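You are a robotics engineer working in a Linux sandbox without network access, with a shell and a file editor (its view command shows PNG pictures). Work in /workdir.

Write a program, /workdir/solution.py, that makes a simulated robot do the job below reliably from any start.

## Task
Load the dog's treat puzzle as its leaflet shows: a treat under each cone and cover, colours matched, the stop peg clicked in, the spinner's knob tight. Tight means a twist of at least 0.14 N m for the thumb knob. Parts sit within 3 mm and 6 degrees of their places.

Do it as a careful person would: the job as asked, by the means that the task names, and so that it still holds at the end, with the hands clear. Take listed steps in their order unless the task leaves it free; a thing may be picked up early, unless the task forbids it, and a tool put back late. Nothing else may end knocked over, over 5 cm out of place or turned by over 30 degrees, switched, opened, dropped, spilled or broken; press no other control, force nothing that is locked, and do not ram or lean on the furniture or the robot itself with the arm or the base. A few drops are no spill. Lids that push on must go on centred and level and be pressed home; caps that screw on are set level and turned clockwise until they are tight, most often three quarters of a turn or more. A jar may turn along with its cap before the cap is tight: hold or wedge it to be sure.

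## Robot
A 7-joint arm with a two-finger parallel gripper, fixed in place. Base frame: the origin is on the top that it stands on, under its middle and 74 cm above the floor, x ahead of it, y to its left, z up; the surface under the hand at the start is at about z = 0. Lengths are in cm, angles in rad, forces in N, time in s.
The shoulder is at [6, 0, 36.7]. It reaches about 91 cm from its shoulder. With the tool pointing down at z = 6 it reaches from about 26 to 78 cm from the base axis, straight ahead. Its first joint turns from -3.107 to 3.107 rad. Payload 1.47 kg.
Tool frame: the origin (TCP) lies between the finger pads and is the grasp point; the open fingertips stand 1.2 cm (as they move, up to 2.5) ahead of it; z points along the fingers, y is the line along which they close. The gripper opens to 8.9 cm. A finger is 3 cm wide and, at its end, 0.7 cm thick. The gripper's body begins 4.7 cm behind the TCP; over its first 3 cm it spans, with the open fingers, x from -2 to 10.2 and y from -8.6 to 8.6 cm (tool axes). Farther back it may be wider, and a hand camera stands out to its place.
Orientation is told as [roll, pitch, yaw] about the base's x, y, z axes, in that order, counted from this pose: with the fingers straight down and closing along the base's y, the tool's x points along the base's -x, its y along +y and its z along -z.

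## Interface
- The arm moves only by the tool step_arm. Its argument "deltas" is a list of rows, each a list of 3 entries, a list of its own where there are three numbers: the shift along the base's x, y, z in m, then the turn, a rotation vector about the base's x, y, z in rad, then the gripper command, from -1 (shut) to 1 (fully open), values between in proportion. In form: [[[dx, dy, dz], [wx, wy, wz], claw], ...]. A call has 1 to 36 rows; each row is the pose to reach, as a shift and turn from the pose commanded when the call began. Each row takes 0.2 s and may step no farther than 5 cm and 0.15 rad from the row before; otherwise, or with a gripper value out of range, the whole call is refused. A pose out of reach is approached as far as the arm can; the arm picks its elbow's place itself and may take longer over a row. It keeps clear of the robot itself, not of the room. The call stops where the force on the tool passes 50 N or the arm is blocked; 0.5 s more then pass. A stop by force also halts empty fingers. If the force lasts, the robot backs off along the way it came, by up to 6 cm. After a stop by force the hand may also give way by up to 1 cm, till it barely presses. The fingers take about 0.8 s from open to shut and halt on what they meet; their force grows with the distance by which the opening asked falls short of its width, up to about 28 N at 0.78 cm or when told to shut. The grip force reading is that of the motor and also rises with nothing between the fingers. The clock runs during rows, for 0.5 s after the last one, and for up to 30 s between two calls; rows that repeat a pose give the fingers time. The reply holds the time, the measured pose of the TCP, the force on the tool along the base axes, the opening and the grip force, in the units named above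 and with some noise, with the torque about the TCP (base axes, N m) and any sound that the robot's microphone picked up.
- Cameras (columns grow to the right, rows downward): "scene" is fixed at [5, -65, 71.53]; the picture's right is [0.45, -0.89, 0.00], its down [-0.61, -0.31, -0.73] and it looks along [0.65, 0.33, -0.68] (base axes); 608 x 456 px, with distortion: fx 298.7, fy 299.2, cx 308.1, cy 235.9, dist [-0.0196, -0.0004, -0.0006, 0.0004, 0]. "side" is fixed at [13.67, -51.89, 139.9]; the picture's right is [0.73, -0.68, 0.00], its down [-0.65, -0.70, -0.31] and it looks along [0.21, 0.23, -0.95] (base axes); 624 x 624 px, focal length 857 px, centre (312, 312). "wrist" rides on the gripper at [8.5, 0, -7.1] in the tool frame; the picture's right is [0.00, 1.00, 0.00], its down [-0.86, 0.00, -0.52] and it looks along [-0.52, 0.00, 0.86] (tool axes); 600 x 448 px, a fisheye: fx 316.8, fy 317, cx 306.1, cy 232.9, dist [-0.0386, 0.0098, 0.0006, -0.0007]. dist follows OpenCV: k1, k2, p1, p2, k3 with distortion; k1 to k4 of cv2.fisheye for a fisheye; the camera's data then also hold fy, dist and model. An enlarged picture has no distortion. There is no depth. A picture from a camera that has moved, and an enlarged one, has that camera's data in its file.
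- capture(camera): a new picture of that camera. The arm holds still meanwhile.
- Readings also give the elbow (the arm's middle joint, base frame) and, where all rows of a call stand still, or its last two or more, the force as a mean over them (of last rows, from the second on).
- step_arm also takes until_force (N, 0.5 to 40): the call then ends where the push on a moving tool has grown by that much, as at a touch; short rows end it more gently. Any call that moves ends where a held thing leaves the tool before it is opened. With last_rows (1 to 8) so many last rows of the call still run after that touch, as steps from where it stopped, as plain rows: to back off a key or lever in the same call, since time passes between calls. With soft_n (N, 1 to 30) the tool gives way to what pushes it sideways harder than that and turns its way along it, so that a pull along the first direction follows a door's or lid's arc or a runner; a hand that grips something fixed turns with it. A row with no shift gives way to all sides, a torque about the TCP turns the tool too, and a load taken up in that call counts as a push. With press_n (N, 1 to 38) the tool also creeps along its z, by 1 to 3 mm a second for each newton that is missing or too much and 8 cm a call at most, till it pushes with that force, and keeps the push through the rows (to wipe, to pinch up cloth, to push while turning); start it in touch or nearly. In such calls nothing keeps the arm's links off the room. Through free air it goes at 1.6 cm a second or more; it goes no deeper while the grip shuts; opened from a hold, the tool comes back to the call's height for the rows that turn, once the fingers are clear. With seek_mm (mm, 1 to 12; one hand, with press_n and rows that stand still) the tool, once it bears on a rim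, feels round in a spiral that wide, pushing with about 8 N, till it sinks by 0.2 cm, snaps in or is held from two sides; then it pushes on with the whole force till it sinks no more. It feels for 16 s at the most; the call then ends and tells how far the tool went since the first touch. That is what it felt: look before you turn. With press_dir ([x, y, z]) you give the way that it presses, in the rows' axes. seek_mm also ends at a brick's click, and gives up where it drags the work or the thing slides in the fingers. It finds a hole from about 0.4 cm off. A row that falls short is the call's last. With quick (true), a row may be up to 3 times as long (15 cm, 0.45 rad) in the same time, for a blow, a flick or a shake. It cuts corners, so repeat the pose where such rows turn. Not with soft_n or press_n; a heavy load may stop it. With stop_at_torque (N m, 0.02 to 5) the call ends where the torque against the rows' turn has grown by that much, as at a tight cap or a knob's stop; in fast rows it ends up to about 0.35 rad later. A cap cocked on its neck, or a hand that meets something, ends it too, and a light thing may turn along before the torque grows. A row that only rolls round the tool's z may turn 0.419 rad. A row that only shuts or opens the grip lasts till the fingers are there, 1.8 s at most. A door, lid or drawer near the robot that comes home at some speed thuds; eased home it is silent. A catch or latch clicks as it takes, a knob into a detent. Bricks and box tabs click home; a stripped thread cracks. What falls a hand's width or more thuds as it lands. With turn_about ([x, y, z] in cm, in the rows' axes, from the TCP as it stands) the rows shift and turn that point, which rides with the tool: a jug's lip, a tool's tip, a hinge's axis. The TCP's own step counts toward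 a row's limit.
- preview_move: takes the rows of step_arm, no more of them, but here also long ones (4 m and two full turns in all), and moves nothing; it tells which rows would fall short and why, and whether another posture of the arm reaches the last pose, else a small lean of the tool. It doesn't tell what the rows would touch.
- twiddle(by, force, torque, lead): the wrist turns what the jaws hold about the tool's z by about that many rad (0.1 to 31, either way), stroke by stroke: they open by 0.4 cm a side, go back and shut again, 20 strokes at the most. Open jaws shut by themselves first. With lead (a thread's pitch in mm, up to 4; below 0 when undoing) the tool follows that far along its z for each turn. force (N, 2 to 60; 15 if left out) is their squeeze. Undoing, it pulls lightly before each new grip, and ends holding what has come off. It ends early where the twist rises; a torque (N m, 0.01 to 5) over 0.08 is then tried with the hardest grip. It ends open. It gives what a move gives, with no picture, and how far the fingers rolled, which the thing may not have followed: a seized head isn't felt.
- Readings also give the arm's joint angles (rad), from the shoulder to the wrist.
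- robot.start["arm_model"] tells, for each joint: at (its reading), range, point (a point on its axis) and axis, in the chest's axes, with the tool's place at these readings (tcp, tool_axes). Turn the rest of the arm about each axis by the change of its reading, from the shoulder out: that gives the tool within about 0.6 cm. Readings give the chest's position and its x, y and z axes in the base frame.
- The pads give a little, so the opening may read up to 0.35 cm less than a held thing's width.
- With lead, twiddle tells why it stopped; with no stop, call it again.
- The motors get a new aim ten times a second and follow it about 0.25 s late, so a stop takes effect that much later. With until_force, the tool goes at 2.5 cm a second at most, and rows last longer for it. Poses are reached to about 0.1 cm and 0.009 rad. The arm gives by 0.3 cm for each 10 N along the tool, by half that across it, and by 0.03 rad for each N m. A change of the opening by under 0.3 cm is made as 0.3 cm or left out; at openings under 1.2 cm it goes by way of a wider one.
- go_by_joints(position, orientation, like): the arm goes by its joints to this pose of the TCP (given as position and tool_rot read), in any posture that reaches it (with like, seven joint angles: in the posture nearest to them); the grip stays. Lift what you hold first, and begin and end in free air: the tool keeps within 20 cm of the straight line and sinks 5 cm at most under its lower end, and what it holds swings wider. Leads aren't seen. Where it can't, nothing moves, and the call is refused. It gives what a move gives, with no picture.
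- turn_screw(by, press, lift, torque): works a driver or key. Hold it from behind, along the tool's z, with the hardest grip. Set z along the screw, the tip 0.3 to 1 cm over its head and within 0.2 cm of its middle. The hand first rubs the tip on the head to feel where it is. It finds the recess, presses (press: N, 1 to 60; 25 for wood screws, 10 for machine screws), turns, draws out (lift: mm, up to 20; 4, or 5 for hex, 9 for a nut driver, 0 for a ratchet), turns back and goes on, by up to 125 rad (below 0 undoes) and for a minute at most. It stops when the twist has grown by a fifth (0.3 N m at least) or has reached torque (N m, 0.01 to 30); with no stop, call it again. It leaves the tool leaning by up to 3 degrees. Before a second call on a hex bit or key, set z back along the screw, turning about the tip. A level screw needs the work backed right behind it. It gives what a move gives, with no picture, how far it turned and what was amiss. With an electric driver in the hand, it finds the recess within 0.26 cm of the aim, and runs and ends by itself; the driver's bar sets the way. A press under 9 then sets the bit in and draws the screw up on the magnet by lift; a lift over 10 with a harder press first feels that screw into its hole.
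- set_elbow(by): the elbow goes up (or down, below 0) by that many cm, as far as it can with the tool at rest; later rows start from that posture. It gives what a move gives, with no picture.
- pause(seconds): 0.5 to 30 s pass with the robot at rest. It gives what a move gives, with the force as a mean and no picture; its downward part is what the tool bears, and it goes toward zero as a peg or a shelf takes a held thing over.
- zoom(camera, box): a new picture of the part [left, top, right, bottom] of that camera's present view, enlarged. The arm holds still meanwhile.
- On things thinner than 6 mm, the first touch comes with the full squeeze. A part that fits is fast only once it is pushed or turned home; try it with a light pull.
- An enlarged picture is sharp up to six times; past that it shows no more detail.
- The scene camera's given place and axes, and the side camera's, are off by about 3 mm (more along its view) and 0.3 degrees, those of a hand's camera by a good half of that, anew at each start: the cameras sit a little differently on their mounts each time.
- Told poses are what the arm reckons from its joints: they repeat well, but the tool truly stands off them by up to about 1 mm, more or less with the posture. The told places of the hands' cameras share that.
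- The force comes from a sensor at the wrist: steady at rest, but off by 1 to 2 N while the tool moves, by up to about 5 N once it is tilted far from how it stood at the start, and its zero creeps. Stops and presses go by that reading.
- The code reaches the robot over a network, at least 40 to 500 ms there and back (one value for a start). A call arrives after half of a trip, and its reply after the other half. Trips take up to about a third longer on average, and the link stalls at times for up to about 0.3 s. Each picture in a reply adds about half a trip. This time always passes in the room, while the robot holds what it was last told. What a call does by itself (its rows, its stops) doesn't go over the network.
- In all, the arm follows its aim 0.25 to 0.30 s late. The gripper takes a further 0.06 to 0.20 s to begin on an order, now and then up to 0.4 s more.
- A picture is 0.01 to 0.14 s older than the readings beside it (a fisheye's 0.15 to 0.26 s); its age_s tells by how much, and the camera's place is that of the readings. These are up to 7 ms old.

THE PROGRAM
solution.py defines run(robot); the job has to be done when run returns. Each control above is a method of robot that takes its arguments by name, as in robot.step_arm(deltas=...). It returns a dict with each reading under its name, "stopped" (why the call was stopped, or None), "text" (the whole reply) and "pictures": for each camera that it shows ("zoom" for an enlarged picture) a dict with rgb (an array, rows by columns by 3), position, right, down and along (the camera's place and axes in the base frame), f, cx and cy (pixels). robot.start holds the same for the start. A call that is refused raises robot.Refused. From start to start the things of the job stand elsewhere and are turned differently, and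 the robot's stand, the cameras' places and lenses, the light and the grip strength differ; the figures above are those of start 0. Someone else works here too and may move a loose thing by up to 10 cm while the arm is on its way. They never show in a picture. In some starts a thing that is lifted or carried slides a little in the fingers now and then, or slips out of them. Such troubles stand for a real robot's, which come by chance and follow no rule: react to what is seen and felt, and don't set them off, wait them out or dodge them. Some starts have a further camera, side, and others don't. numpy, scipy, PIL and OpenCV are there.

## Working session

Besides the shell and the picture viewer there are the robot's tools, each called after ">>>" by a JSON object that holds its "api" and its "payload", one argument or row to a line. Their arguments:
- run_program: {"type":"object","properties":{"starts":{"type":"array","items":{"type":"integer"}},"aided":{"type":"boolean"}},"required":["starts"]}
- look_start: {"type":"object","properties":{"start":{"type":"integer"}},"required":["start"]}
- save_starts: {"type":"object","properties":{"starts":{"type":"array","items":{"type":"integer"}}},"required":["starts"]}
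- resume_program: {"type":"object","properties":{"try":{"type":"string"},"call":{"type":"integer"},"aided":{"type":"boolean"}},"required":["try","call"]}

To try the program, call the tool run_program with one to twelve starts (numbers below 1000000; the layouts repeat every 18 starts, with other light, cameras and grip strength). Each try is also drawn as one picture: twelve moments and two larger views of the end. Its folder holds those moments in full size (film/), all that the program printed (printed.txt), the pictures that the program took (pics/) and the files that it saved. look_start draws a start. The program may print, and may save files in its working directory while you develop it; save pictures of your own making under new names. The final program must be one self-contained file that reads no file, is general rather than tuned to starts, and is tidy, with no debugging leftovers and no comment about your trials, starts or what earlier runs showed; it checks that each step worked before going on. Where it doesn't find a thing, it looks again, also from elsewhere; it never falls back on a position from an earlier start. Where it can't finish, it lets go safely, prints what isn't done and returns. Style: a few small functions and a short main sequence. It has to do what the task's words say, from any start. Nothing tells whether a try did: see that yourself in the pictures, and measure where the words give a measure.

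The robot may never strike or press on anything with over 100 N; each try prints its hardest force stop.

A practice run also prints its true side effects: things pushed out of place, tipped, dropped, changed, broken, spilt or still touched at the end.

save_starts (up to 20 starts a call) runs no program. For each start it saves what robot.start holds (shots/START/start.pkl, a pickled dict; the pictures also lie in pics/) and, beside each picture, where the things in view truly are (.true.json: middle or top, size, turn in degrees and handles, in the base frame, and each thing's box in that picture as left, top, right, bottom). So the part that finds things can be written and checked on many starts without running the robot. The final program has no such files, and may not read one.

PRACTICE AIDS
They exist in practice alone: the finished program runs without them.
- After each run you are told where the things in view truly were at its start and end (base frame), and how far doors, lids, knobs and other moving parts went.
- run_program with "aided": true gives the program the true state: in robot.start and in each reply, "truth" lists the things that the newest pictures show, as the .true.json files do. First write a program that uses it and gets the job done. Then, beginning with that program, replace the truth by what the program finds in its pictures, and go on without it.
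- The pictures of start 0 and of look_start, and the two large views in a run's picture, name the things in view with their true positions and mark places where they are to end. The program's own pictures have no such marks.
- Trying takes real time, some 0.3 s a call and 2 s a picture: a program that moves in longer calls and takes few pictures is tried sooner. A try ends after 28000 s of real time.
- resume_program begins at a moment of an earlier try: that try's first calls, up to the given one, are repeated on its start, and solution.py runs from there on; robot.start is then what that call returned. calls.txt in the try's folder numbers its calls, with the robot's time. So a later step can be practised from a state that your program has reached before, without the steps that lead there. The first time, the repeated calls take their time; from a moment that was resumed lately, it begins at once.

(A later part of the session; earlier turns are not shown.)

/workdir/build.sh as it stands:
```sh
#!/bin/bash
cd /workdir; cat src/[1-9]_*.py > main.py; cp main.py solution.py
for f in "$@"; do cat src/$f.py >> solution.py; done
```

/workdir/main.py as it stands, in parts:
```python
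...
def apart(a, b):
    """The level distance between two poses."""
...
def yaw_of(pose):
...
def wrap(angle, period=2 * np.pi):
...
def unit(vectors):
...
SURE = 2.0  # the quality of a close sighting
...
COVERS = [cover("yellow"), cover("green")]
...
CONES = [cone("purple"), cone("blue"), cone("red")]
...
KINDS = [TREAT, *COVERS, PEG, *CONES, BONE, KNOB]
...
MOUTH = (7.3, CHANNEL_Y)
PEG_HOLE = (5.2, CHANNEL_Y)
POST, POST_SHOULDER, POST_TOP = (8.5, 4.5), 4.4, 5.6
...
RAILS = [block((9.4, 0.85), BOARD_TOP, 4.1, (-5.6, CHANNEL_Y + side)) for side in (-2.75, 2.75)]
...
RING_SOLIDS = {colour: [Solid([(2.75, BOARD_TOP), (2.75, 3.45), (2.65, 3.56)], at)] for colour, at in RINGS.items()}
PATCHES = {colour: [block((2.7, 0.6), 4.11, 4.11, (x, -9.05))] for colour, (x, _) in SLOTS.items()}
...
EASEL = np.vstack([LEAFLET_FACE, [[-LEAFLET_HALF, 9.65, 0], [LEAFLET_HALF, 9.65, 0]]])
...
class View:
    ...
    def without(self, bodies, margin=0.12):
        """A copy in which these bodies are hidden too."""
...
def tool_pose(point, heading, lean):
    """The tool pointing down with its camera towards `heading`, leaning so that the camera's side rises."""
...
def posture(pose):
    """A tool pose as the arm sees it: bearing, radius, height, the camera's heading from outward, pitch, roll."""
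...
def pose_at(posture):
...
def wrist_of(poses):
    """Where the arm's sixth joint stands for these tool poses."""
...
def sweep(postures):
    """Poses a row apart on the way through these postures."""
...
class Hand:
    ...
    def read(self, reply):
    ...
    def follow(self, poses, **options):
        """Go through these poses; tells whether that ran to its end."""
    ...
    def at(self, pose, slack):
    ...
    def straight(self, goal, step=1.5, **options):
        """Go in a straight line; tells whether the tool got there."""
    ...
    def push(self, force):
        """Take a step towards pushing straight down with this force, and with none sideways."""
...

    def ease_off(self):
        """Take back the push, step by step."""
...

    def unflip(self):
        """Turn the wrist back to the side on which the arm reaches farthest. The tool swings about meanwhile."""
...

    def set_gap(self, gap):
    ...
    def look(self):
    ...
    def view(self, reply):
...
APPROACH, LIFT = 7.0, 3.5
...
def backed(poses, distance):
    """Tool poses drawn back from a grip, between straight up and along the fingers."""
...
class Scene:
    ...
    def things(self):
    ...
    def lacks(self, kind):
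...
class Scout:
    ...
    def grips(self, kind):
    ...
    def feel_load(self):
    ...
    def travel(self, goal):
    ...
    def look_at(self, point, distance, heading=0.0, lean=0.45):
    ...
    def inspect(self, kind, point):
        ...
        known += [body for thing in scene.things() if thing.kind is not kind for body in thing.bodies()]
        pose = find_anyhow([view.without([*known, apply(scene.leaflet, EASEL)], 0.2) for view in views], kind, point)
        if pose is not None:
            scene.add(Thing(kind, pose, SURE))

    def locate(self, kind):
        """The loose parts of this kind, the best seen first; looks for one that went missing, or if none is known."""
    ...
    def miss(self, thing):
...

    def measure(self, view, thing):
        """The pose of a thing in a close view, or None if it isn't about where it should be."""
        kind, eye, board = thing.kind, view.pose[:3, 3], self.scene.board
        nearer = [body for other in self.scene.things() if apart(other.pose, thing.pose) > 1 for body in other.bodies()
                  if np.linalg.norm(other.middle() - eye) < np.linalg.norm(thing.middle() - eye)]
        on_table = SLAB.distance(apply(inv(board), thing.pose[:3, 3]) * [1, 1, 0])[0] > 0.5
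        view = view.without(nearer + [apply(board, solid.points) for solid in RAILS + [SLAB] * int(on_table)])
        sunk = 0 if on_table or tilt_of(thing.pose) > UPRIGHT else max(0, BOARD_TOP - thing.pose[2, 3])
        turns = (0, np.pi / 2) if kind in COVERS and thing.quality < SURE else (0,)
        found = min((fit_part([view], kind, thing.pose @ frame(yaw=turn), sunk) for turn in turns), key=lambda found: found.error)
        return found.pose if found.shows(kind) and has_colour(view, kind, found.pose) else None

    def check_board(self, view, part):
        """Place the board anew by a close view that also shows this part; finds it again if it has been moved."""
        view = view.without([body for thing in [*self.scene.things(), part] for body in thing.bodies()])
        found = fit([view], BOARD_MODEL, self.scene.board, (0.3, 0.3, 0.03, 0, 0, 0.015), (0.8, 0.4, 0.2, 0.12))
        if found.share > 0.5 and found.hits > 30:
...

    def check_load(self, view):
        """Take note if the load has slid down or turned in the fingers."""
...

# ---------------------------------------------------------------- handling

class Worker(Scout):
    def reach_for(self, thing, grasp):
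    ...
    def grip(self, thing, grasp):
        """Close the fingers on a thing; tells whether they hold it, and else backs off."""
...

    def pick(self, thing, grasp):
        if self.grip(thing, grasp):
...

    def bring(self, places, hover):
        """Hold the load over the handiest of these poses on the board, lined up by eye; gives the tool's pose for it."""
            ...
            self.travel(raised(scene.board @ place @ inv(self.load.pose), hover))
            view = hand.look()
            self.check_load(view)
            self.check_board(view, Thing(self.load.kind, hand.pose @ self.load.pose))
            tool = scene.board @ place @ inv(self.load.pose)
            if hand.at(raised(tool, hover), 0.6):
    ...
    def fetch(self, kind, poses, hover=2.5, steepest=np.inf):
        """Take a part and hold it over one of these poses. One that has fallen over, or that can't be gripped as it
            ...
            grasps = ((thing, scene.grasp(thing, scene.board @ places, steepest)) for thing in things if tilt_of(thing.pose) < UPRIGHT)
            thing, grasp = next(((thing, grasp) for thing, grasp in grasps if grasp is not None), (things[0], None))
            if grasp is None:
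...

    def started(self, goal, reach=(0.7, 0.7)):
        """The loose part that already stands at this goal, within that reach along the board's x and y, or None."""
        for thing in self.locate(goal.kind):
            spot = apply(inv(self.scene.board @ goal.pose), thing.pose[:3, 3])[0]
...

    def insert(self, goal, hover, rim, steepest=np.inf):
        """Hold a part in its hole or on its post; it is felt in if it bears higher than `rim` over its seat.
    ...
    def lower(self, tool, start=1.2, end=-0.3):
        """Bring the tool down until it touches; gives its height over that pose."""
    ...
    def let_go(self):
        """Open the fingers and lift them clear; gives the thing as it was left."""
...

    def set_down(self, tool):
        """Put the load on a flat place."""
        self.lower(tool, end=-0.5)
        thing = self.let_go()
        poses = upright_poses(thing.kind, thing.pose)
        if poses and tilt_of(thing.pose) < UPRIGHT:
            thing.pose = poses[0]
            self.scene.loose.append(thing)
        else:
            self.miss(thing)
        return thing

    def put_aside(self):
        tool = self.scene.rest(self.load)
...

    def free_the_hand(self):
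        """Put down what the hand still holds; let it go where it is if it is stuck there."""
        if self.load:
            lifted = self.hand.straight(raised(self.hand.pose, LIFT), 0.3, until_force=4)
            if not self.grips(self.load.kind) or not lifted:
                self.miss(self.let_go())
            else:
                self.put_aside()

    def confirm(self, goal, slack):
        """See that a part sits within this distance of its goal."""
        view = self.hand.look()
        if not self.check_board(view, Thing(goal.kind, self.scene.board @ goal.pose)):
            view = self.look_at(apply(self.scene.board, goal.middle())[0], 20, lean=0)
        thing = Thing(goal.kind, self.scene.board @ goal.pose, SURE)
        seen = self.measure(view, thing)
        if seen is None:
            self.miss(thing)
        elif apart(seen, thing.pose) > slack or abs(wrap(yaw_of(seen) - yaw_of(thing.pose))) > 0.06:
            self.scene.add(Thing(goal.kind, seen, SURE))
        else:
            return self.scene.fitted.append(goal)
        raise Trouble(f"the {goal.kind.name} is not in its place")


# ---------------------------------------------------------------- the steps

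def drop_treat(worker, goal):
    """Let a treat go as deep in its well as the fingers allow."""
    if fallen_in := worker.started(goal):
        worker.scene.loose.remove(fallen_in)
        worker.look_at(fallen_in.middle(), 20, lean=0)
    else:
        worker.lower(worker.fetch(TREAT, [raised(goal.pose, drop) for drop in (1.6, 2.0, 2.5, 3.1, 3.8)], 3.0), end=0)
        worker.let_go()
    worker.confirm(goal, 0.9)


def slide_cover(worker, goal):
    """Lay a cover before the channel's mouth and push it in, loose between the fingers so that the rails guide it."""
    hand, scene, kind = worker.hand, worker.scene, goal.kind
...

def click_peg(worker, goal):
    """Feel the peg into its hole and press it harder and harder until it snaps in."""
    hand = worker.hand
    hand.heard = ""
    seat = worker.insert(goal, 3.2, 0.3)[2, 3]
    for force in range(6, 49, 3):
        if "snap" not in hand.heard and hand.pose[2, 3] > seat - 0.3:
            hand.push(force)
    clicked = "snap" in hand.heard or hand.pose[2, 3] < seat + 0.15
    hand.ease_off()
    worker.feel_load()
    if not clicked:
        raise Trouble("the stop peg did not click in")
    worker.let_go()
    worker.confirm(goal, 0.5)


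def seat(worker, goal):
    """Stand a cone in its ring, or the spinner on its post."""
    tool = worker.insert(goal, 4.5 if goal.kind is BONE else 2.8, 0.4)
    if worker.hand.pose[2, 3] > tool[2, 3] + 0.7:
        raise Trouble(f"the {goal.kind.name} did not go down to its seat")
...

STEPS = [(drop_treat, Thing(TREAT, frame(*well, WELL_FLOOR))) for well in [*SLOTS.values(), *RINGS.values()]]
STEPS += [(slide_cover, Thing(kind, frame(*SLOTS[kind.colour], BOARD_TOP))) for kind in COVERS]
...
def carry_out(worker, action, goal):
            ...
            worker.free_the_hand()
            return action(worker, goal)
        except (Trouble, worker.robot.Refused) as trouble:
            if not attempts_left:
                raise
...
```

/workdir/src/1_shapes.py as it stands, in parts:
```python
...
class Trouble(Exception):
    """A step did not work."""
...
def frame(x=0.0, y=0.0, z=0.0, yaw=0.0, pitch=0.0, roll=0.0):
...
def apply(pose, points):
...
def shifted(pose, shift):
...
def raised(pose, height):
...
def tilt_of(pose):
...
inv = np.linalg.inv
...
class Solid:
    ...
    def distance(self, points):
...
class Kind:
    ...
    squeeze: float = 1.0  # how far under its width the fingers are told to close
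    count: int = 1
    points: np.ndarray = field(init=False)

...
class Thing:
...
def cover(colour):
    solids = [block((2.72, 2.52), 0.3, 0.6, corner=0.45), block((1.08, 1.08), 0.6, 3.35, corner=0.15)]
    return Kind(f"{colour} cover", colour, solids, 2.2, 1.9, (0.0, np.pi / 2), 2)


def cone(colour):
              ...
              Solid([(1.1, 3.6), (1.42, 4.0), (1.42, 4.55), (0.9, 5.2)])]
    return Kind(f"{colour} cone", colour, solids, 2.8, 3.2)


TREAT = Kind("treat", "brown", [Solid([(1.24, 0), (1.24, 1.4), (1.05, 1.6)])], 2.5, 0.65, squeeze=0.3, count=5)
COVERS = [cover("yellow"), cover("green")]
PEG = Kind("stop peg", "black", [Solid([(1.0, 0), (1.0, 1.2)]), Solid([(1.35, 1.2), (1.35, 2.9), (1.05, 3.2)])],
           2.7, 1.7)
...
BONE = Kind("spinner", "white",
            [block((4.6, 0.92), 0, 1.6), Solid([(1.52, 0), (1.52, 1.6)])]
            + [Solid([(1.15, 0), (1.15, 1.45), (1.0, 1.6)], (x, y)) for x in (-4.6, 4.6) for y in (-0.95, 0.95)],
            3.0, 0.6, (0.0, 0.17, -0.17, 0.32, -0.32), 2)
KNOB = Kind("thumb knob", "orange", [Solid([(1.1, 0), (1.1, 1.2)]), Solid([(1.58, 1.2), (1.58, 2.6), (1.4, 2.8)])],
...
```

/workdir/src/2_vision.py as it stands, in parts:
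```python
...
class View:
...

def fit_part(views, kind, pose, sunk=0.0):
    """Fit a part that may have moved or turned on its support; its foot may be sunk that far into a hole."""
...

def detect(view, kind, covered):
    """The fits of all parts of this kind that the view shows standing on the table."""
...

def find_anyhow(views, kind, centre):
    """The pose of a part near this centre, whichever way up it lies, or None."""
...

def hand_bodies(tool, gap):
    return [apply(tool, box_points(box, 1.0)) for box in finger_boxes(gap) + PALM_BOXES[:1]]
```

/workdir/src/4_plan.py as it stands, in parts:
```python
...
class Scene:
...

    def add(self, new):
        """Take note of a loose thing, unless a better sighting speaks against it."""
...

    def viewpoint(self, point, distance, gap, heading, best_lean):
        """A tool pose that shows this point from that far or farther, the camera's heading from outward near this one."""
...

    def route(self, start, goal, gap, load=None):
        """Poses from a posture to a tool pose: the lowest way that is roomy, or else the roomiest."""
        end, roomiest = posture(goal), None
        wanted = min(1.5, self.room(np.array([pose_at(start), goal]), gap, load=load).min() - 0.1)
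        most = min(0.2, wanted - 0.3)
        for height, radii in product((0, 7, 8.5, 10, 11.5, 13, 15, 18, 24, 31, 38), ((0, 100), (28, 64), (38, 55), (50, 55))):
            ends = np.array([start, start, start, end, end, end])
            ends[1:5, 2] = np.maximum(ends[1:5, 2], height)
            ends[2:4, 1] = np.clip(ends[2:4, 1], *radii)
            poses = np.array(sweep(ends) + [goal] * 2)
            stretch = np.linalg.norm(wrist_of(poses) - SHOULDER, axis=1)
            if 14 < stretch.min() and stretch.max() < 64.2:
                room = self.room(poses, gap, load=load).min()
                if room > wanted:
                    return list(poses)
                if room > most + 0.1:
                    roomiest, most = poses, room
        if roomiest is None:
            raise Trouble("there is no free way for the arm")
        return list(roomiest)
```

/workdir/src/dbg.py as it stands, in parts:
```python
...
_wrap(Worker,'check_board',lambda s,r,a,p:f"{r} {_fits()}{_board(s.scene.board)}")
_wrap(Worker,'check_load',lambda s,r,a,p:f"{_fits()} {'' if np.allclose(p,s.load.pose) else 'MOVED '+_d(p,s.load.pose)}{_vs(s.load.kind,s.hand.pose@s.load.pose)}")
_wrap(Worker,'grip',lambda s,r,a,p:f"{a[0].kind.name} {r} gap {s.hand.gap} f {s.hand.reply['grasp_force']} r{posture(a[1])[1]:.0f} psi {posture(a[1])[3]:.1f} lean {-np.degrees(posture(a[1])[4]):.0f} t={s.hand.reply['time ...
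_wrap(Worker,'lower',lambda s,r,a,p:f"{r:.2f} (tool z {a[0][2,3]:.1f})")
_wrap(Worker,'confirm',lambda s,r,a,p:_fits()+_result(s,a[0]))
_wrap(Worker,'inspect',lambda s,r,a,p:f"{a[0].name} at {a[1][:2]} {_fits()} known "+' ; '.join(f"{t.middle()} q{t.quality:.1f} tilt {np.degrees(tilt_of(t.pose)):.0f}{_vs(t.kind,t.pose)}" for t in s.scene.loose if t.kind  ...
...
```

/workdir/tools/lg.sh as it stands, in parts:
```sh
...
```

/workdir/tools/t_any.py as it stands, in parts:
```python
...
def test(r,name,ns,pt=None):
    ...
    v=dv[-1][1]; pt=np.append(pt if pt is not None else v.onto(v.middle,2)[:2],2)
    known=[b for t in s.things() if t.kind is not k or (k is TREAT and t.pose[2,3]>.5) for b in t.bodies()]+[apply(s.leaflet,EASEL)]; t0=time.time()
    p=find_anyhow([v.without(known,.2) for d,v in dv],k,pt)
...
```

```bash
cd /workdir; cp -r src bak/src_026
python - <<'EOF'
import re
def sub(path,old,new,count=1):
    s=open(path).read(); assert s.count(old)>=1,(path,old); open(path,'w').write(s.replace(old,new) if count==0 else s.replace(old,new,count))
p='src/1_shapes.py'
sub(p,"    count: int = 1\n","    tilts: tuple = (0.0, np.pi / 2, np.pi)  # at which it can come to rest\n    count: int = 1\n")
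sub(p,"(0.0, np.pi / 2), 2)\n","(0.0, np.pi / 2), 2, tilts=(0.0, 2.1, np.pi))\n")
sub(p,"solids, 2.8, 3.2)","solids, 2.8, 3.2, tilts=(0.0, 1.82))")
sub(p,"""(1.05, 1.6)])], 2.5, 0.65, squeeze=0.3, count=5)""","""(1.05, 1.6)])], 2.5, 0.65,
             squeeze=0.3, tilts=(0.0, np.pi / 2), count=5)""")
sub(p,"0.32, -0.32), 2)","0.32, -0.32), 2, tilts=(0.0,))")
sub(p,"MOUTH = ","WELLS = [*SLOTS.values(), *RINGS.values()]\nMOUTH = ")
p='src/2_vision.py'
s=open(p).read()
a=s.index('def fit_part('); b=s.index('def detect(')
s=s[:a]+'''def fit_part(views, kind, pose, sunk=0.0, ring=()):
    """Fit a part that may have moved or turned on its support. Its foot may be sunk that far into a hole, and a
    ring of its own colour may stand round it."""
    base = frame(*pose[:3, 3])
    bodies = Thing(kind, inv(base) @ pose).bodies() + [body - base[:3, 3] for body in ring]
    if sunk:
        bodies = [np.maximum(body, [-np.inf, -np.inf, min(sunk, kind.height - 0.2)]) for body in bodies]
    turning = kind.symmetry == 2 or tilt_of(pose) > UPRIGHT
    found = fit(views, {kind.colour: bodies}, base, (0.5, 0.5, 0, 0, 0, 0.2 * turning), (0.9, 0.5, 0.25, 0.15))
    found.pose = found.pose @ inv(base) @ pose
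    return found


def has_colour(view, kind, pose):
    """Whether the picture has the part's colour inside its outline."""
    inside = view.paint(Thing(kind, pose).bodies()) & ~view.hidden
    return inside.sum() > 10 and view.shade(kind.colour)[inside].mean() > (0.25 if kind is PEG else 0.4)


'''+s[b:]
a=s.index('def find_anyhow('); b=s.index('def hand_bodies(')
s=s[:a]+'''def resting_poses(kind, point):
    """The poses in which a part can lie with its middle over this point of a flat place."""
    for tilt in kind.tilts:
        part = Thing(kind, frame(pitch=tilt))
        pose = shifted(part.pose, -np.append(part.middle()[:2], np.vstack(part.bodies())[:, 2].min()))
        if tilt % np.pi:
            yaws = np.arange(8) * np.pi / 4
        else:
            yaws = np.arange(0, 3.1, np.pi / (12 if kind is BONE else 4)) if kind.symmetry == 2 else [0.0]
        yield from (frame(*point, yaw) @ pose for yaw in yaws)


def fit_freely(views, kind, pose):
    """Fit a part that may lean on something, or lie on top of it."""
    middle = frame(z=kind.height / 2)
    spread = (1, 1, 1, 0.4, 0.4, 0.4 * (kind.symmetry == 2))
    found = fit(views, {kind.colour: Thing(kind, inv(middle)).bodies()}, pose @ middle, spread, (1.2, 0.8, 0.5, 0.25, 0.15))
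    flipped = kind in (TREAT, BONE) and tilt_of(found.pose) > np.pi / 2  # these are the same either way up
    found.pose = found.pose @ frame(roll=np.pi * flipped) @ inv(middle)
    return found


def find_anyhow(views, kind, centre, floor):
    """The pose of a part near this centre, however it lies, or None. `floor` gives the height under a point."""
    fits = []
    for spot in spots_of_colour(views, kind, centre, 4):
        height = floor(kind, spot)
        sunk = BOARD_TOP - height if height else 0
        fits += [fit_part(views, kind, pose, sunk * (tilt_of(pose) < UPRIGHT)) for pose in resting_poses(kind, [*spot[:2], height])]
    fits.sort(key=lambda found: found.error)
    free = [fit_freely(views, kind, found.pose) for found in fits[:8]]
    for _, found in sorted([(found.error, found) for found in fits] + [(found.error + 0.025, found) for found in free],
                           key=lambda entry: entry[0]):
        if (found.shows(kind) and found.hits > 40 and -0.6 < np.vstack(Thing(kind, found.pose).bodies())[:, 2].min() < 6
                and sum(has_colour(view, kind, found.pose) for view in views) >= 2):
            return found.pose
    return None


'''+s[b:]
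open(p,'w').write(s)

p='src/4_plan.py'
sub(p,'''    def add(self, new):''','''    def floor(self, kind, point):
        """The height at which a part stands at this point: on the table, on the board or in a well."""
        spot = apply(inv(self.board), point)[0] * [1, 1, 0]
        if kind is TREAT and np.linalg.norm(spot[:2] - WELLS, axis=1).min() < 1.2:
            return WELL_FLOOR
        return BOARD_TOP if SLAB.distance(spot + [0, 0, 1]) < 0 else 0.0

    def add(self, new):''')
sub(p,'''    def viewpoint(self,''','''    def touch_pose(self, point, stroke):
        """The tool pose that sets the shut fingertips on a point of the board, best with their width across `stroke`."""
        tools, costs = [], []
        for lean, heading in product(LEANS, np.arctan2(stroke[1], stroke[0]) + np.arange(24) * np.pi / 12):
            corner = np.sign(lean) * min(1.5, 5 * abs(lean))
            tools.append(tool_pose(point, heading, lean) @ frame(corner, 0, -tip_reach(0)))
            costs.append(10 * abs(lean) + 5 * abs(tools[-1][:3, 0] @ stroke))
        costs += self.costs([raised(tool, 4.5 - point[2]) for tool in tools] if point[2] < 4.5 else tools, 0, least=-0.3)
        return tools[costs.argmin()]

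    def viewpoint(self,''')
s=open(p).read(); a=s.index('    def route(')
s=s[:a]+'''    def route(self, start, goal, gap, load=None):
        """Poses from a posture to a tool pose: the lowest way that is roomy, or else the roomiest."""
        end, tips = posture(goal), np.array([pose_at(start), goal])
        at_tips = self.room(tips, gap, load=load).min(0)
        roomiest, most = None, -np.inf
        for out, height, radii in product((0, 4), HEIGHTS, ((0, 100), (28, 64), (38, 55), (50, 55))):
            ends = np.array([start] * 4 + [end] * 4)
            ends[1:7, 1] += out * (ends[1:7, 1] < 28)
            ends[2:6, 2] = np.maximum(ends[2:6, 2], height)
            ends[3:5, 1] = np.clip(ends[3:5, 1], *radii)
            poses = np.array(sweep(ends) + [goal] * 2)
            stretch = np.linalg.norm(wrist_of(poses) - SHOULDER, axis=1)
            if 14 < stretch.min() and stretch.max() < 64.2:
                room = self.room(poses, gap, load=load).min(0)
                away = np.linalg.norm(poses[:, None, :3, 3] - tips[:, :3, 3], axis=-1)
                spare = (room - np.minimum((at_tips - 0.1 + 0.15 * away).min(1), 1.5)).min()
                if spare > 0:
                    return list(poses)
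                if spare > most + 0.1 and room.min() > min(0.2, at_tips.min() - 0.4):
                    roomiest, most = poses, spare
        if roomiest is None:
            raise Trouble("there is no free way for the arm")
        return list(roomiest)
'''
s=s.replace("RESTS = ","HEIGHTS = (0, 7, 8.5, 10, 11.5, 13, 15, 18, 24, 31, 38)  # at which the tool may travel\nRESTS = ")
open(p,'w').write(s)
EOF
sed -n 1,60p tools/t_plan.py; tools/lg.sh 026_start16 90 120
```

```text
import sys,pickle,time; sys.path[:0]=['/workdir','/workdir/tools']
from main import *; from lay import truth
np.set_printoptions(precision=2,suppress=True,linewidth=170)
K={'liver treat':[TREAT]*5,'sliding cover':COVERS,'stop peg':[PEG],'wooden cone':CONES,'bone spinner':[BONE],'thumb knob':[KNOB]}
def scene(i):
    T=truth(i); s=Scene(); P=lambda t: frame(*t['centre'][:2],0,np.radians(t['yaw']))
    s.board=P([t for t in T if 'board' in t['name']][0]); l=[t for t in T if 'leaflet' in t['name']]
    s.leaflet=P(l[0]) if l else s.board@frame(0,28)
    for n,ks in K.items(): s.loose+=[Thing(k,P(t)) for k,t in zip(ks,[t for t in T if t['name']==n])]
    s.homes=[t.pose[:3,3] for t in s.loose]; return s
def desc(g): return '--' if g is None else f'{-np.degrees(posture(g)[4]):.0f}/{posture(g)[3]:.1f}'
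if __name__=='__main__':
  for i in map(int,sys.argv[1:] or range(18)):
    s=scene(i); out=[]; t0=time.time(); wells=[*SLOTS.values(),*RINGS.values()]
    for th in sorted(s.loose,key=lambda t:KINDS.index(t.kind)):
        k=th.kind; steep=1
        if k is TREAT: w=wells.pop(0); stops=[frame(*w,z) for z in (2.5,2.9,3.4,4,4.7)]
        elif k in COVERS: stops=[frame(*MOUTH,BOARD_TOP)]
        elif k is PEG: stops=[frame(*PEG_HOLE,1.6)]
        elif k in CONES: stops=[frame(*RINGS[k.colour],2.8)]
        elif k is BONE: stops=[frame(*POST,2.8)]
        else: stops=[frame(*POST,4.4)]; steep=0
        places=(s.board@np.array(stops)[:,None]@k.turns).reshape(-1,4,4)
        g=s.grasp(th,places,steep); st=desc(g)
        if g is None:
            g=s.any_grasp(th); st='S'+desc(g)
            if g is not None:
                s.loose.remove(th); L=Thing(k,inv(g)@th.pose); r=s.rest(L); th.pose=r@L.pose; s.loose.append(th); st+=f'>t{np.degrees(tilt_of(th.pose)):.0f}z{th.pose[2,3]:.1f}>'+desc(s.grasp(th,places,steep))
        out.append(k.colour[:3]+':'+st); s.loose.remove(th)
        if k in COVERS:
            th.pose=s.board@stops[0]; stops=[frame(*SLOTS[k.colour],BOARD_TOP)]; g=s.grasp(th,s.board@stops[0]@k.turns,headings=[np.pi/2]); out[-1]+='|'+desc(g)
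        if k is not TREAT: s.fitted.append(Thing(k,stops[-1]))
    print(i,f'{time.time()-t0:.0f}s',*out,flush=True)
[93] grip: yellow cover False gap 3.72 f 0.1 r18 psi 0.5 lean -30 t=163.3
[103] inspect: yellow cover at [ 18.34 -12.42] (n283 s0.61 e0.126)(n362 s0.80 e0.070)(n444 s1.00 e0.034) known [ 13.52 -15.9    1.68] q2.0 tilt 0 err [-0.08 -0.1  -0.02] yaw -0.9 truth [([13.6, -15.8,
[106] measure: yellow cover  (n154 s0.99 e0.016) err [-0.1  -0.18 -0.02] yaw 0.0
[109] grip: yellow cover True gap 2.21 f 25.9 r19 psi -0.6 lean -22 t=203.9
[110] travel TROUBLE there is no free way for the arm 
[110] !!! Trying again: there is no free way for the arm.
[113]   > out of reach, approached as far as the arm can: row 16 (row 16: joint 1 at its end (1 is at the shoulder) F [-0.1, -0.1, -0.4] M [-0.01, -0.02, 0.0] gap 2.21
[114]   > out of reach, approached as far as the arm can: row 1 (row 1: joint 1 at its end (1 is at the shoulder) F [0.0, 0.3, -0.5] M [-0.06, 0.0, 0.01] gap 2.21
[116] unflip: q [ 0.8  -0.5   0.01  2.64  0.02  0.5  -0.02]
[119] lower: 0.36 (tool z 3.6)
```

```bash
cd /workdir; python - <<'EOF'
def sub(path,old,new):
    s=open(path).read(); assert s.count(old)==1,(path,old,s.count(old)); open(path,'w').write(s.replace(old,new))
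def between(path,a,b,new):
    s=open(path).read(); i=s.index(a); j=s.index(b,i); open(path,'w').write(s[:i]+new+s[j:])
p='src/4_plan.py'
between(p,'    def touch_pose(','    def viewpoint(','''    def touch_pose(self, point, stroke):
        """A tool pose that sets the shut fingertips, flat or by an edge, on a point, to be moved along `stroke`."""
        tools, costs = [], []
        headings = np.arctan2(stroke[1], stroke[0]) + np.arange(24) * np.pi / 12
        for lean, heading in product((0, 0.5, -0.5, 0.75), headings):
            tools.append(tool_pose(point, heading, lean) @ frame(1.35 * np.sign(lean), 0, -tip_reach(0)))
            costs.append(10 * abs(lean) + 5 * abs(tools[-1][:3, 0] @ stroke))
        costs += self.costs([raised(tool, 6.5 - point[2]) for tool in tools], 0)
        return tools[costs.argmin()] if costs.min() < np.inf else None

''')
sub(p,'''        roomiest, most = None, -np.inf
        for out, height, radii in product((0, 4), HEIGHTS,''','''        roomiest, most = None, -np.inf
        outs = (0, 4) if min(start[1], end[1]) < 28 else (0,)  # a step away from the stand before rising
        for out, height, radii in product(outs, HEIGHTS,''')
p='src/5_job.py'
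sub(p,'''        pose = find_anyhow([view.without([*known, apply(scene.leaflet, EASEL)], 0.2) for view in views], kind, point)
''','''        known += [apply(scene.board, solid.points) for solid in RING_SOLIDS.get(kind.colour, []) + PATCHES.get(kind.colour, [])]
        views = [view.without([*known, apply(scene.leaflet, EASEL)], 0.2) for view in views]
        pose = find_anyhow(views, kind, point, scene.floor)
''')
between(p,'    def measure(','    def check_board(','''    def measure(self, view, thing):
        """The pose of a thing in a close view, or None if it isn't about where it should be."""
        kind, eye, board = thing.kind, view.pose[:3, 3], self.scene.board
        nearer = [body for other in self.scene.things() if apart(other.pose, thing.pose) > 1 for body in other.bodies()
                  if np.linalg.norm(other.middle() - eye) < np.linalg.norm(thing.middle() - eye)]
        on_board = self.scene.floor(kind, thing.pose[:3, 3]) > 0
        view = view.without(nearer + [apply(board, solid.points) for solid in RAILS + ([] if on_board else [SLAB])])
        sunk = max(0, BOARD_TOP - thing.pose[2, 3]) if on_board and tilt_of(thing.pose) < UPRIGHT else 0
        ring = [apply(board, solid.points) for solid in RING_SOLIDS.get(kind.colour, [])
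                if apart(board @ frame(*solid.at), thing.pose) < 0.7]
        turns = (0, np.pi / 2) if kind in COVERS and thing.quality < SURE else (0,)
        found = min((fit_part([view], kind, thing.pose @ frame(yaw=turn), sunk, ring) for turn in turns),
                    key=lambda found: found.error)
        return found.pose if found.shows(kind) and has_colour(view, kind, found.pose) else None

''')
between(p,'    def check_load(','\n\n# ---------------------------------------------------------------- handling','''    def sight(self, goal):
        """The pose of a part that stands at or near its goal, or None if three close looks don't show it."""
        for heading in (0, 1.2, -1.2):
            point = apply(self.scene.board, goal.middle())[0]
            view = self.look_at(point, 20, heading, 0 if goal.kind in CONES else 0.45)
            if self.check_board(view, Thing(goal.kind, self.scene.board @ goal.pose)):
                seen = self.measure(view, Thing(goal.kind, self.scene.board @ goal.pose, SURE))
                if seen is not None:
                    return seen
        return None

    def confirm(self, goal, slack):
        """See that a part sits within this distance of its goal; gives its pose."""
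        seen, wanted = self.sight(goal), self.scene.board @ goal.pose
        if seen is None:
            self.miss(Thing(goal.kind, wanted))
        elif apart(seen, wanted) > slack or abs(wrap(yaw_of(seen) - yaw_of(wanted))) > 0.06:
            self.scene.add(Thing(goal.kind, seen, SURE))
        else:
            return seen
        raise Trouble(f"the {goal.kind.name} is not in its place")

    def started(self, goal, reach=(0.7, 0.7)):
        """The loose part that already stands at this goal, within that reach along the board's x and y, or None."""
        if self.scene.lacks(goal.kind) and (seen := self.sight(goal)) is not None:
            self.scene.add(Thing(goal.kind, seen, SURE))
            self.lost.pop(goal.kind, None)
        for thing in self.locate(goal.kind):
            spot = apply(inv(self.scene.board @ goal.pose), thing.pose[:3, 3])[0]
            if tilt_of(thing.pose) < UPRIGHT and np.all(abs(spot[:2]) < reach):
                return thing
        return None
''')
between(p,'    def pick(','    def bring(','''    def lift(self, goal):
        """Lift the load to this tool pose; it is let go if it sticks or slips."""
        if not self.hand.straight(goal, 0.4, until_force=4) or not self.grips(self.load.kind):
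            self.miss(self.let_go())

    def pick(self, thing, grasp):
        if self.grip(thing, grasp):
            self.lift(raised(self.hand.pose, LIFT) if thing.pose[2, 3] > 1.4 else backed(self.hand.pose, LIFT))
        return self.load is not None

''')
sub(p,'''            view = hand.look()
            self.check_load(view)
            self.check_board(view, Thing(self.load.kind, hand.pose @ self.load.pose))
''','''            self.check_board(hand.look(), Thing(self.load.kind, hand.pose @ self.load.pose))
''')
between(p,'    def started(self, goal, reach=(0.7, 0.7)):\n        """The loose part that already stands at this goal, within that reach along the board\'s x and y, or None."""\n        for','    def insert(','')
between(p,'    def set_down(','    def put_aside(','''    def set_down(self, tool):
        """Put the load on a flat place; gives it as it was left."""
        self.lower(tool, end=-0.5)
        thing = self.let_go()
        if tilt_of(thing.pose) < UPRIGHT:
            point = thing.middle()
            thing.pose = frame(*point[:2], self.scene.floor(thing.kind, point), yaw_of(thing.pose))
            self.scene.loose.append(thing)
        else:
            self.miss(thing)
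        return thing

''')
between(p,'    def free_the_hand(','def slide_cover(','''    def free_the_hand(self):
        """Put down what the hand still holds."""
        if self.load:
            self.lift(raised(self.hand.pose, LIFT))
        if self.load:
            self.put_aside()

    def touch(self, tool):
        """Set the shut fingertips down softly at this pose; gives their height over it."""
        hand = self.hand
        hand.set_gap(0)
        self.travel(raised(tool, 4))
        hand.straight(raised(tool, 1.8))
        hand.straight(raised(tool, 0.7), 0.15, until_force=2)
        hand.unloaded = np.array(hand.reply["contact_force"])
        if hand.at(raised(tool, 0.7), 0.2):
            hand.straight(raised(tool, -0.4), 0.04, until_force=1.5)
        return hand.pose[2, 3] - tool[2, 3]


# ---------------------------------------------------------------- the steps

def drop_treat(worker, goal):
    """Let a treat go as deep in its well as the fingers allow, and draw it to the middle with their tips."""
    hand, scene = worker.hand, worker.scene
    if fallen_in := worker.started(goal):
        scene.loose.remove(fallen_in)
    else:
        worker.lower(worker.fetch(TREAT, [raised(goal.pose, drop) for drop in DROPS], 3.0), end=0)
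        worker.let_go()
    for _ in range(4):
        seen, well = worker.confirm(goal, 0.9), scene.board @ goal.pose
        if apart(seen, well) < 0.2:
            return
        stroke = unit(well[:3, 3] - seen[:3, 3]) * min(apart(seen, well), 0.4)
        tool = scene.touch_pose(well[:3, 3] - stroke / 2 + [0, 0, TREAT.height], unit(stroke))
        if tool is not None:
            if worker.touch(tool) < 0.2:
                pressed = raised(hand.pose, -0.05)
                hand.follow([shifted(pressed, stroke * k / 5) for k in (0, 1, 2, 3, 4, 5, 5)])
            hand.straight(raised(hand.pose, 5))


''')
sub(p,"(thing, grasp) for thing, grasp in grasps","(thing, grasp) for thing, grasp in grasps")
between(p,'def click_peg(','def seat(','''def click_peg(worker, goal):
    """Feel the peg into its hole and press it until it snaps in: on its top, if the grip isn't firm enough."""
    hand, scene = worker.hand, worker.scene
    if "snap" not in hand.heard:
        seat = worker.insert(goal, 3.2, 0.3)
        hand.press_home(27, seat[2, 3] + 0.1)
        worker.feel_load()
        worker.let_go()
    if "snap" not in hand.heard:
        top = worker.confirm(goal, 0.4)[:3, 3] + [0, 0, PEG.height]
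        seat = scene.touch_pose(top, np.zeros(3))
        if seat is not None and worker.touch(seat) < 0.7:
            hand.press_home(48, seat[2, 3] - 0.2)
        clicked = "snap" in hand.heard or seat is not None and hand.pose[2, 3] < seat[2, 3] + 0.15
        hand.straight(raised(hand.pose, 5))
        if not clicked:
            raise Trouble("the stop peg did not click in")
    worker.confirm(goal, 0.4)


''')
sub(p,"for well in [*SLOTS.values(), *RINGS.values()]]","for well in WELLS]")
sub(p,'''            return action(worker, goal)
''','''            action(worker, goal)
            return worker.scene.fitted.append(goal)
''')
sub(p,"\ndef drop_treat(","\nDROPS = (1.6, 1.9, 2.2, 2.5, 2.8, 3.1, 3.8)  # from which a treat may fall into its well\n\n\ndef drop_treat(")
p='src/3_motion.py'
between(p,'    def ease_off(','    def unflip(','''    def press_home(self, most, lowest):
        """Push harder and harder, up to that force or down to that height, until a snap is heard; then ease off."""
        for force in range(6, most + 1, 3):
            if "snap" not in self.heard and self.pose[2, 3] > lowest:
                self.push(force)
        for _ in range(12):
            force = self.reply["contact_force"][2] - self.unloaded[2]
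            if force > 4:
                self.push(max(force - 8, 1))

''')
p='src/dbg.py'
between(p,"_wrap(Worker,'check_load'","_wrap(Worker,'grip'","_wrap(Worker,'touch',lambda s,r,a,p:f\"{r:.2f} F {np.array(s.hand.reply['contact_force'])-s.hand.unloaded} psi {posture(a[0])[3]:.1f} lean {-np.degrees(posture(a[0])[4]):.0f}\")\n")
sub(p,"lambda s,r,a,p:_fits()+_result(s,a[0]))","lambda s,r,a,p:f'seen {(inv(s.scene.board@a[0].pose)@r)[:2,3]} '+_result(s,a[0]))")
EOF
./build.sh; python -m pyflakes main.py 2>/dev/null; cat > /tmp/p1.py <<'EOF'
import sys; sys.path[:0]=['/workdir','/workdir/tools']
from t_plan import *
for i in range(18):
    s=scene(i); out=[]
    s.loose=[t for t in s.loose if t.kind is not TREAT]
    for w in WELLS:
        p=apply(s.board,[*w,2.5])[0]; L=[]
        for a in np.arange(4)*np.pi/4:
            st=np.array([np.cos(a),np.sin(a),0]); t=s.touch_pose(p,st); L.append('--' if t is None else f'{-np.degrees(posture(t)[4]):.0f}'.replace('-0','0')+('x' if abs(t[:3,0]@st)>.3 else ''))
        out.append(f'r{posture(frame(*p))[1]:.0f}:'+','.join(L))
    p=apply(s.board,[*PEG_HOLE,4.72])[0]; print(i,*out,'peg',desc(s.touch_pose(p,np.zeros(3))))
EOF
OMP_NUM_THREADS=1 python /tmp/p1.py
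```

```text
0 r33:0,0,0,0 r40:0,0,0,0 r40:0,0,0,0 r47:0,0,0,0 r40:0,0,0,0 peg -0/0.0
1 r32:0,0,0,0 r40:0,0,0,0 r40:0,0,0,0 r47:0,0,0,0 r40:0,0,0,0 peg -0/0.1
2 r35:0,0,0,0 r43:0,0,0,0 r41:0,0,0,0 r47:0,0,0,0 r39:0,0,0,0 peg -0/-0.1
3 r37:0,0,0,0 r44:0,0,0,0 r44:0,0,0,0 r51:0,0,0,0 r43:0,0,0,0 peg -0/-0.0
4 r39:0,0,0,0 r45:0,0,0,0 r47:0,0,0,0 r55:0,0,0,0 r49:0,0,0,0 peg -0/-0.1
5 r51:0,0,0,0 r43:0,0,0,0 r48:0,0,0,0 r46:0,0,0,0 r54:0,0,0,0 peg -0/0.0
6 r40:0,0,0,0 r47:0,0,0,0 r47:0,0,0,0 r54:0,0,0,0 r47:0,0,0,0 peg -0/-0.1
7 r34:0,0,0,0 r42:0,0,0,0 r42:0,0,0,0 r49:0,0,0,0 r42:0,0,0,0 peg -0/0.1
8 r35:0,0,0,0 r42:0,0,0,0 r42:0,0,0,0 r49:0,0,0,0 r41:0,0,0,0 peg -0/0.0
9 r54:0,0,0,0 r47:0,0,0,0 r48:0,0,0,0 r42:0,0,0,0 r51:0,0,0,0 peg -0/-0.1
10 r55:0,0,0,0 r47:0,0,0,0 r49:0,0,0,0 r44:0,0,0,0 r53:0,0,0,0 peg -0/-0.1
11 r55:0,0,0,0 r49:0,0,0,0 r47:0,0,0,0 r40:0,0,0,0 r47:0,0,0,0 peg -0/0.1
12 r35:0,0,0,0 r43:0,0,0,0 r43:0,0,0,0 r49:0,0,0,0 r42:0,0,0,0 peg -0/0.0
13 r30:0,0,0,0 r37:0,0,0,0 r38:0,0,0,0 r45:0,0,0,0 r38:0,0,0,0 peg -0/0.0
14 r29:0,0,0,0 r23:-29,-29,-29,-29 r31:0,0,0,0 r33:0,0,0,0 r38:0,0,0,0 peg -29/0.1
15 r37:0,0,0,0 r44:0,0,0,0 r45:0,0,0,0 r52:0,0,0,0 r45:0,0,0,0 peg -0/-0.1
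16 r33:0,0,0,0 r27:-29,29,-29,-29 r34:0,0,0,0 r36:0,0,0,0 r42:0,0,0,0 peg -29/0.0
17 r37:0,0,0,0 r45:0,0,0,0 r45:0,0,0,0 r51:0,0,0,0 r44:0,0,0,0 peg -0/0.0
```

```bash
cd /workdir; python - <<'EOF'
def sub(path,old,new):
    s=open(path).read(); assert s.count(old)==1,(path,old,s.count(old)); open(path,'w').write(s.replace(old,new))
sub('src/4_plan.py',"        costs += self.costs([raised(tool, 6.5","        costs = np.array(costs) + self.costs([raised(tool, 6.5")
sub('tools/t_any.py',"k,pt)\n","k,pt,s.floor)\n")
sub('tools/t_any.py',"+[apply(s.leaflet,EASEL)];","+[apply(s.leaflet,EASEL)]+[apply(s.board,x.points) for x in RING_SOLIDS.get(k.colour,[])+PATCHES.get(k.colour,[])];")
EOF
./build.sh; cat > tools/t_route.py <<'EOF'
import sys; sys.path[:0]=['/workdir','/workdir/tools']
from t_plan import *
for i in map(int,sys.argv[1:] or range(18)):
    s=scene(i); wells=list(WELLS); cur=pose_at([0,42,33,0,-.5,0]); T=[]; R=[]; fails=[]; rows=0
    def go(goal,gap,load=None,tag=''):
        global cur,rows
        t=time.time()
        try:
            p=s.route(posture(cur),goal,gap,load); R.append(s.room(np.array(p),gap,load=load).min()); rows+=len(p)
        except Trouble: fails.append(tag)
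        T.append(time.time()-t); cur=goal
    for th in sorted(s.loose,key=lambda t:KINDS.index(t.kind)):
        k=th.kind; steep=1; hover=2.8
        if k is TREAT: w=wells.pop(0); stops=[frame(*w,.9+z) for z in DROPS]
        elif k in COVERS: stops=[frame(*MOUTH,BOARD_TOP)]
        elif k is PEG: stops=[frame(*PEG_HOLE,1.6)]; hover=3.2
        elif k in CONES: stops=[frame(*RINGS[k.colour],2.8)]
        elif k is BONE: stops=[frame(*POST,2.8)]; hover=4.5
        else: stops=[frame(*POST,4.4)]; steep=0
        places=(s.board@np.array(stops)[:,None]@k.turns).reshape(-1,4,4)
        g=s.grasp(th,places,steep)
        if g is None:
            g=s.any_grasp(th); go(backed(g,APPROACH),k.width+OPEN,None,k.name+' app'); s.loose.remove(th); L=Thing(k,inv(g)@th.pose); cur=backed(g,LIFT); r=s.rest(L); go(raised(r,2.5),k.width,L,k.name+' aside'); th.pose=r@L.pose; s.loose.append(th); cur=raised(r,5); g=s.grasp(th,places,steep)
        go(backed(g,APPROACH),k.width+OPEN,None,k.name+' app'); s.loose.remove(th); L=Thing(k,inv(g)@th.pose); cur=backed(g,LIFT)
        c=s.place_costs(places,inv(L.pose),L); tool=places[c.argmin()]@inv(L.pose); go(raised(tool,hover),k.width,L,k.name+' bring'); cur=raised(tool,5)
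        if k in COVERS: stops=[frame(*SLOTS[k.colour],BOARD_TOP)]
        if k is not TREAT: s.fitted.append(Thing(k,stops[-1]))
        v=s.viewpoint((s.board@stops[0])[:3,3],20,k.width+.8,0,0 if k in CONES else .45); go(v,k.width+.8,None,k.name+' look')
    print(i,f'time sum {sum(T):.0f} max {max(T):.1f} rows {rows} room',np.sort(R)[:5],fails,flush=True)
EOF
(OMP_NUM_THREADS=1 python tools/t_route.py 0 1 2 3 4 5 6 7 8 > /tmp/a.txt 2>&1 &) ; OMP_NUM_THREADS=1 python tools/t_route.py 9 10 11 12 13 14 15 16 17; sleep 15; cat /tmp/a.txt; grep -h "inspect:" runs/026*/log.txt runs/025*/log.txt | cut -c1-60 | wc -l
```

```text
9 time sum 3 max 0.7 rows 486 room [0.15 0.81 1.37 1.38 1.5 ] []
10 time sum 4 max 2.1 rows 577 room [0.81 1.37 1.37 1.53 1.55] []
11 time sum 4 max 1.5 rows 507 room [-0.18  0.43  0.62  1.37  1.37] []
12 time sum 2 max 0.2 rows 483 room [0.86 1.37 1.51 1.53 1.57] []
13 time sum 4 max 1.2 rows 468 room [0.74 0.74 0.89 1.07 1.28] []
14 time sum 2 max 0.2 rows 509 room [-0.09  0.02  0.41  0.54  0.78] []
15 time sum 3 max 0.8 rows 475 room [0.82 1.06 1.09 1.15 1.38] []
16 time sum 4 max 0.9 rows 596 room [-0.03  0.34  1.41  1.53  1.57] []
17 time sum 3 max 0.8 rows 465 room [0.52 1.37 1.37 1.53 1.54] []
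0 time sum 3 max 0.7 rows 458 room [0.96 1.12 1.37 1.53 1.58] []
1 time sum 3 max 1.4 rows 496 room [0.92 1.34 1.37 1.51 1.52] []
2 time sum 3 max 0.7 rows 478 room [0.98 1.09 1.37 1.37 1.51] []
3 time sum 4 max 0.8 rows 495 room [0.44 1.16 1.19 1.37 1.51] []
4 time sum 2 max 0.4 rows 431 room [1.26 1.26 1.38 1.51 1.53] []
5 time sum 2 max 0.4 rows 514 room [1.37 1.37 1.53 1.54 1.6 ] []
6 time sum 3 max 0.7 rows 478 room [0.52 1.37 1.37 1.51 1.53] []
7 time sum 6 max 1.3 rows 488 room [0.72 0.77 0.82 0.94 1.12] []
8 time sum 3 max 0.9 rows 454 room [1.06 1.11 1.38 1.5  1.53] []
362
```

```bash
cd /workdir; cat > tools/t_insp.py <<'EOF'
"""t_insp.py part/of globs : find_anyhow on recorded inspections"""
import sys,time,re,os; sys.path[:0]=['/workdir','/workdir/tools']
from vw import *
def cases(globs,per=3):
    for r in sorted(sum([glob.glob('/workdir/runs/'+g) for g in globs],[])):
        ns=sorted(int(f[1:-4]) for f in os.listdir(r) if re.match(r'v\d+\.pkl',f)); seen={}
        for l in open(r+'/log.txt'):
            m=re.match(r'\[(\d+)\] inspect: (.*?) at \[([^\]]*)\]',l)
            if m:
                seen[m[2]]=seen.get(m[2],0)+1
                if seen[m[2]]<=per: yield r,m[2],[n for n in ns if n<=int(m[1])][-3:],np.array(m[3].split(),float)
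def prep(r,name,ns,pt):
    k=[k for k in KINDS if name==k.name][0]; ds=[pickle.load(open(f'{r}/v{n:03d}.pkl','rb')) for n in ns]; s=scene_of(ds[-1]); s0=scene_of(ds[0])
    known=[b for t in s0.things() if t.kind is k for b in t.bodies()]+[b for t in s.things() if t.kind is not k for b in t.bodies()]+[apply(s.leaflet,EASEL)]+[apply(s.board,x.points) for x in RING_SOLIDS.get(k.colour,[])+PATCHES.get(k.colour,[])]
    T=[t for t in ds[-1]['truth'] if t['name']==NAME[k.name.split()[-1]] and np.hypot(*(pt-t['centre'][:2]))<24 and not any(np.linalg.norm(x.middle()-t['centre'])<.8 for x in s0.things())]
    return k,ds,s,[view_of(d).without(known,.2) for d in ds],T
if __name__=='__main__':
  i,n=map(int,sys.argv[1].split('/'))
  for r,name,ns,pt in list(cases(sys.argv[2:],int(os.environ.get('PER',3))))[i::n]:
    k,ds,s,vs,T=prep(r,name,ns,pt); t0=time.time(); p=find_anyhow(vs,k,np.append(pt,2),s.floor)
    if p is None: res='None'
    else:
        c=Thing(k,p).middle(); t=min(T,key=lambda t:np.linalg.norm(c-t['centre']),default=None); tl=np.degrees(tilt_of(p))
        res=f'{c} {tl:.0f}'
        if t and np.linalg.norm(c-t['centre'])<.4 and (abs(tl-t['tilt'])<7 or k in(TREAT,BONE) and abs(180-tl-t['tilt'])<7): res='ok '+f"{np.linalg.norm(c-t['centre']):.2f} z{c[2]:.1f} t{t['tilt']}"; T=''
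    print(r[14:],name,ns,res,[(t['centre'],t['tilt']) for t in T] or '',f'{time.time()-t0:.0f}s',flush=True)
EOF
(OMP_NUM_THREADS=1 python tools/t_insp.py 0/2 '025*' '026*' > /tmp/a.txt 2>&1 &) ; OMP_NUM_THREADS=1 python tools/t_insp.py 1/2 '025*' '026*' > /tmp/b.txt 2>&1; sleep 10; sort /tmp/a.txt /tmp/b.txt
```

```text
025_start6 treat [74, 76, 78] None  4s
025_start6 treat [85, 87, 89] None  3s
025_start7 thumb knob [254, 257, 259] ok 0.05 z1.4 t0  6s
025_start9 treat [70, 73, 75] ok 0.11 z0.8 t0  5s
026_start11 purple cone [188, 190, 192] None [([48.7, -18.9, 5.3], 0)] 4s
026_start11 purple cone [196, 199, 201] None [([48.7, -18.9, 5.3], 0)] 3s
026_start11 purple cone [205, 207, 209] None [([48.7, -18.9, 5.3], 0)] 3s
026_start11 treat [82, 84, 86] ok 0.12 z0.8 t0  4s
026_start12 purple cone [176, 178, 180] None [([46.7, -12.8, 5.3], 0)] 4s
026_start12 purple cone [184, 187, 189] None [([46.7, -12.8, 5.3], 0)] 3s
026_start12 purple cone [193, 196, 198] ok 0.21 z5.3 t0  4s
026_start13 treat [114, 117, 119] None [([12.5, -32.5, 3.2], 0), ([12.6, -32.5, 4.8], 0)] 5s
026_start13 treat [66, 69, 71] ok 0.15 z1.7 t0  4s
026_start13 treat [90, 93, 95] None [([12.5, -32.5, 3.2], 0)] 5s
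026_start14 treat [104, 107, 109] ok 0.04 z0.8 t0  4s
026_start14 treat [87, 90, 92] ok 0.07 z0.8 t0  4s
026_start14 yellow cover [151, 153, 155] [20.87 24.3   4.58] 10 [([21.8, 24.4, 4.4], 0)] 7s
026_start14 yellow cover [168, 171, 173] [18.51 36.81  2.43] 169 [([19.5, 37.2, 4.4], 0)] 9s
026_start14 yellow cover [186, 188, 190] [18.29 36.81  2.33] 171 [([19.2, 37.3, 4.4], 0)] 9s
026_start15 purple cone [212, 214, 216] None [([50.3, -8.0, 5.3], 0)] 4s
026_start15 purple cone [220, 223, 225] None [([50.3, -8.0, 5.3], 0)] 3s
026_start15 purple cone [229, 232, 234] None [([50.3, -8.0, 5.3], 0)] 3s
026_start15 stop peg [161, 164, 166] [ 67.37 -31.66   1.6 ] 180 [([67.7, -31.7, 1.6], 0)] 5s
026_start15 treat [26, 29, 31] ok 0.18 z0.8 t0  4s
026_start15 treat [91, 93, 95] ok 0.10 z0.8 t0  4s
026_start16 yellow cover [149, 152, 154] [16.68 30.93  2.38] 172 [([17.6, 31.1, 4.4], 0)] 7s
026_start16 yellow cover [158, 161, 163] [16.82 30.62  4.73] 8 [([17.6, 31.1, 4.4], 0)] 7s
026_start16 yellow cover [98, 101, 103] [ 13.34 -15.8    1.38] 0 [([13.6, -15.8, 1.7], 0)] 8s
```

```bash
cd /workdir; python - <<'EOF'
def sub(path,old,new):
    s=open(path).read(); assert s.count(old)==1,(path,old,s.count(old)); open(path,'w').write(s.replace(old,new))
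sub('src/2_vision.py',"np.vstack(part.bodies())[:, 2].min()))\n        if tilt","np.vstack(part.bodies())[:, 2].min() if tilt else 0))\n        if tilt")
EOF
./build.sh; cat > tools/d_insp.py <<'EOF'
"""d_insp.py run_start n3 : candidates of one inspection, drawn"""
import sys; sys.path[:0]=['/workdir','/workdir/tools']
from t_insp import *; import main
r,name,ns,pt=[c for c in cases([sys.argv[1]],99) if c[2][-1]>=int(sys.argv[2])][0]
k,ds,s,vs,T=prep(r,name,ns,pt); F=[]
for fn in ('fit_part','fit_freely'):
    def w(f,fn=fn):
        def g(*a): x=f(*a); F.append((x,fn)); return x
        return g
    setattr(main,fn,w(getattr(main,fn)))
p=main.find_anyhow(vs,k,np.append(pt,2),s.floor)
print(name,ns,[(t['centre'],t['tilt']) for t in T],'spots',spots_of_colour(vs,k,np.append(pt,2),4))
F.sort(key=lambda x:x[0].error)
for x,fn in F[:int(os.environ.get('N',8))]: print(fn,Thing(k,x.pose).middle(),f'{np.degrees(tilt_of(x.pose)):.0f} n{x.hits} s{x.share:.2f} e{x.error:.3f}',[int(has_colour(v,k,x.pose)) for v in vs])
p=F[0][0].pose if p is None else p; c=np.array(T[0]['centre']) if T else p[:3,3]
sheet([draw(d,v,int(os.environ.get('H',45)),330,v.project(c),[(k.solids,p,(255,0,255))],False) for d,v in zip(ds,vs)])
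EOF
python tools/d_insp.py 026_start15 166
```

```text
stop peg [161, 164, 166] [([67.7, -31.7, 1.6], 0)] spots [array([ 67.28, -31.63,   1.6 ]), array([ 68.78, -32.13,   5.8 ]), array([ 68.28, -25.13,   0.9 ]), array([ 70.28, -23.13,   0.9 ])]
fit_part [ 67.37 -31.66   1.6 ] 180 n237 s1.00 e0.037 [1, 1, 1]
fit_freely [ 67.37 -31.65   1.17] 7 n209 s0.98 e0.038 [1, 1, 1]
fit_part [ 67.58 -31.71   1.6 ] 0 n230 s0.97 e0.038 [1, 1, 1]
fit_part [ 67.56 -31.7    1.6 ] 0 n230 s0.97 e0.039 [1, 1, 1]
fit_freely [ 67.46 -31.66   1.83] 165 n226 s0.97 e0.039 [1, 1, 1]
fit_freely [ 67.26 -31.59   0.99] 11 n196 s0.92 e0.043 [1, 1, 1]
fit_freely [ 67.44 -31.67   1.87] 172 n199 s0.94 e0.045 [1, 1, 1]
fit_freely [ 67.49 -31.61   0.98] 82 n220 s0.75 e0.086 [1, 1, 1]
```

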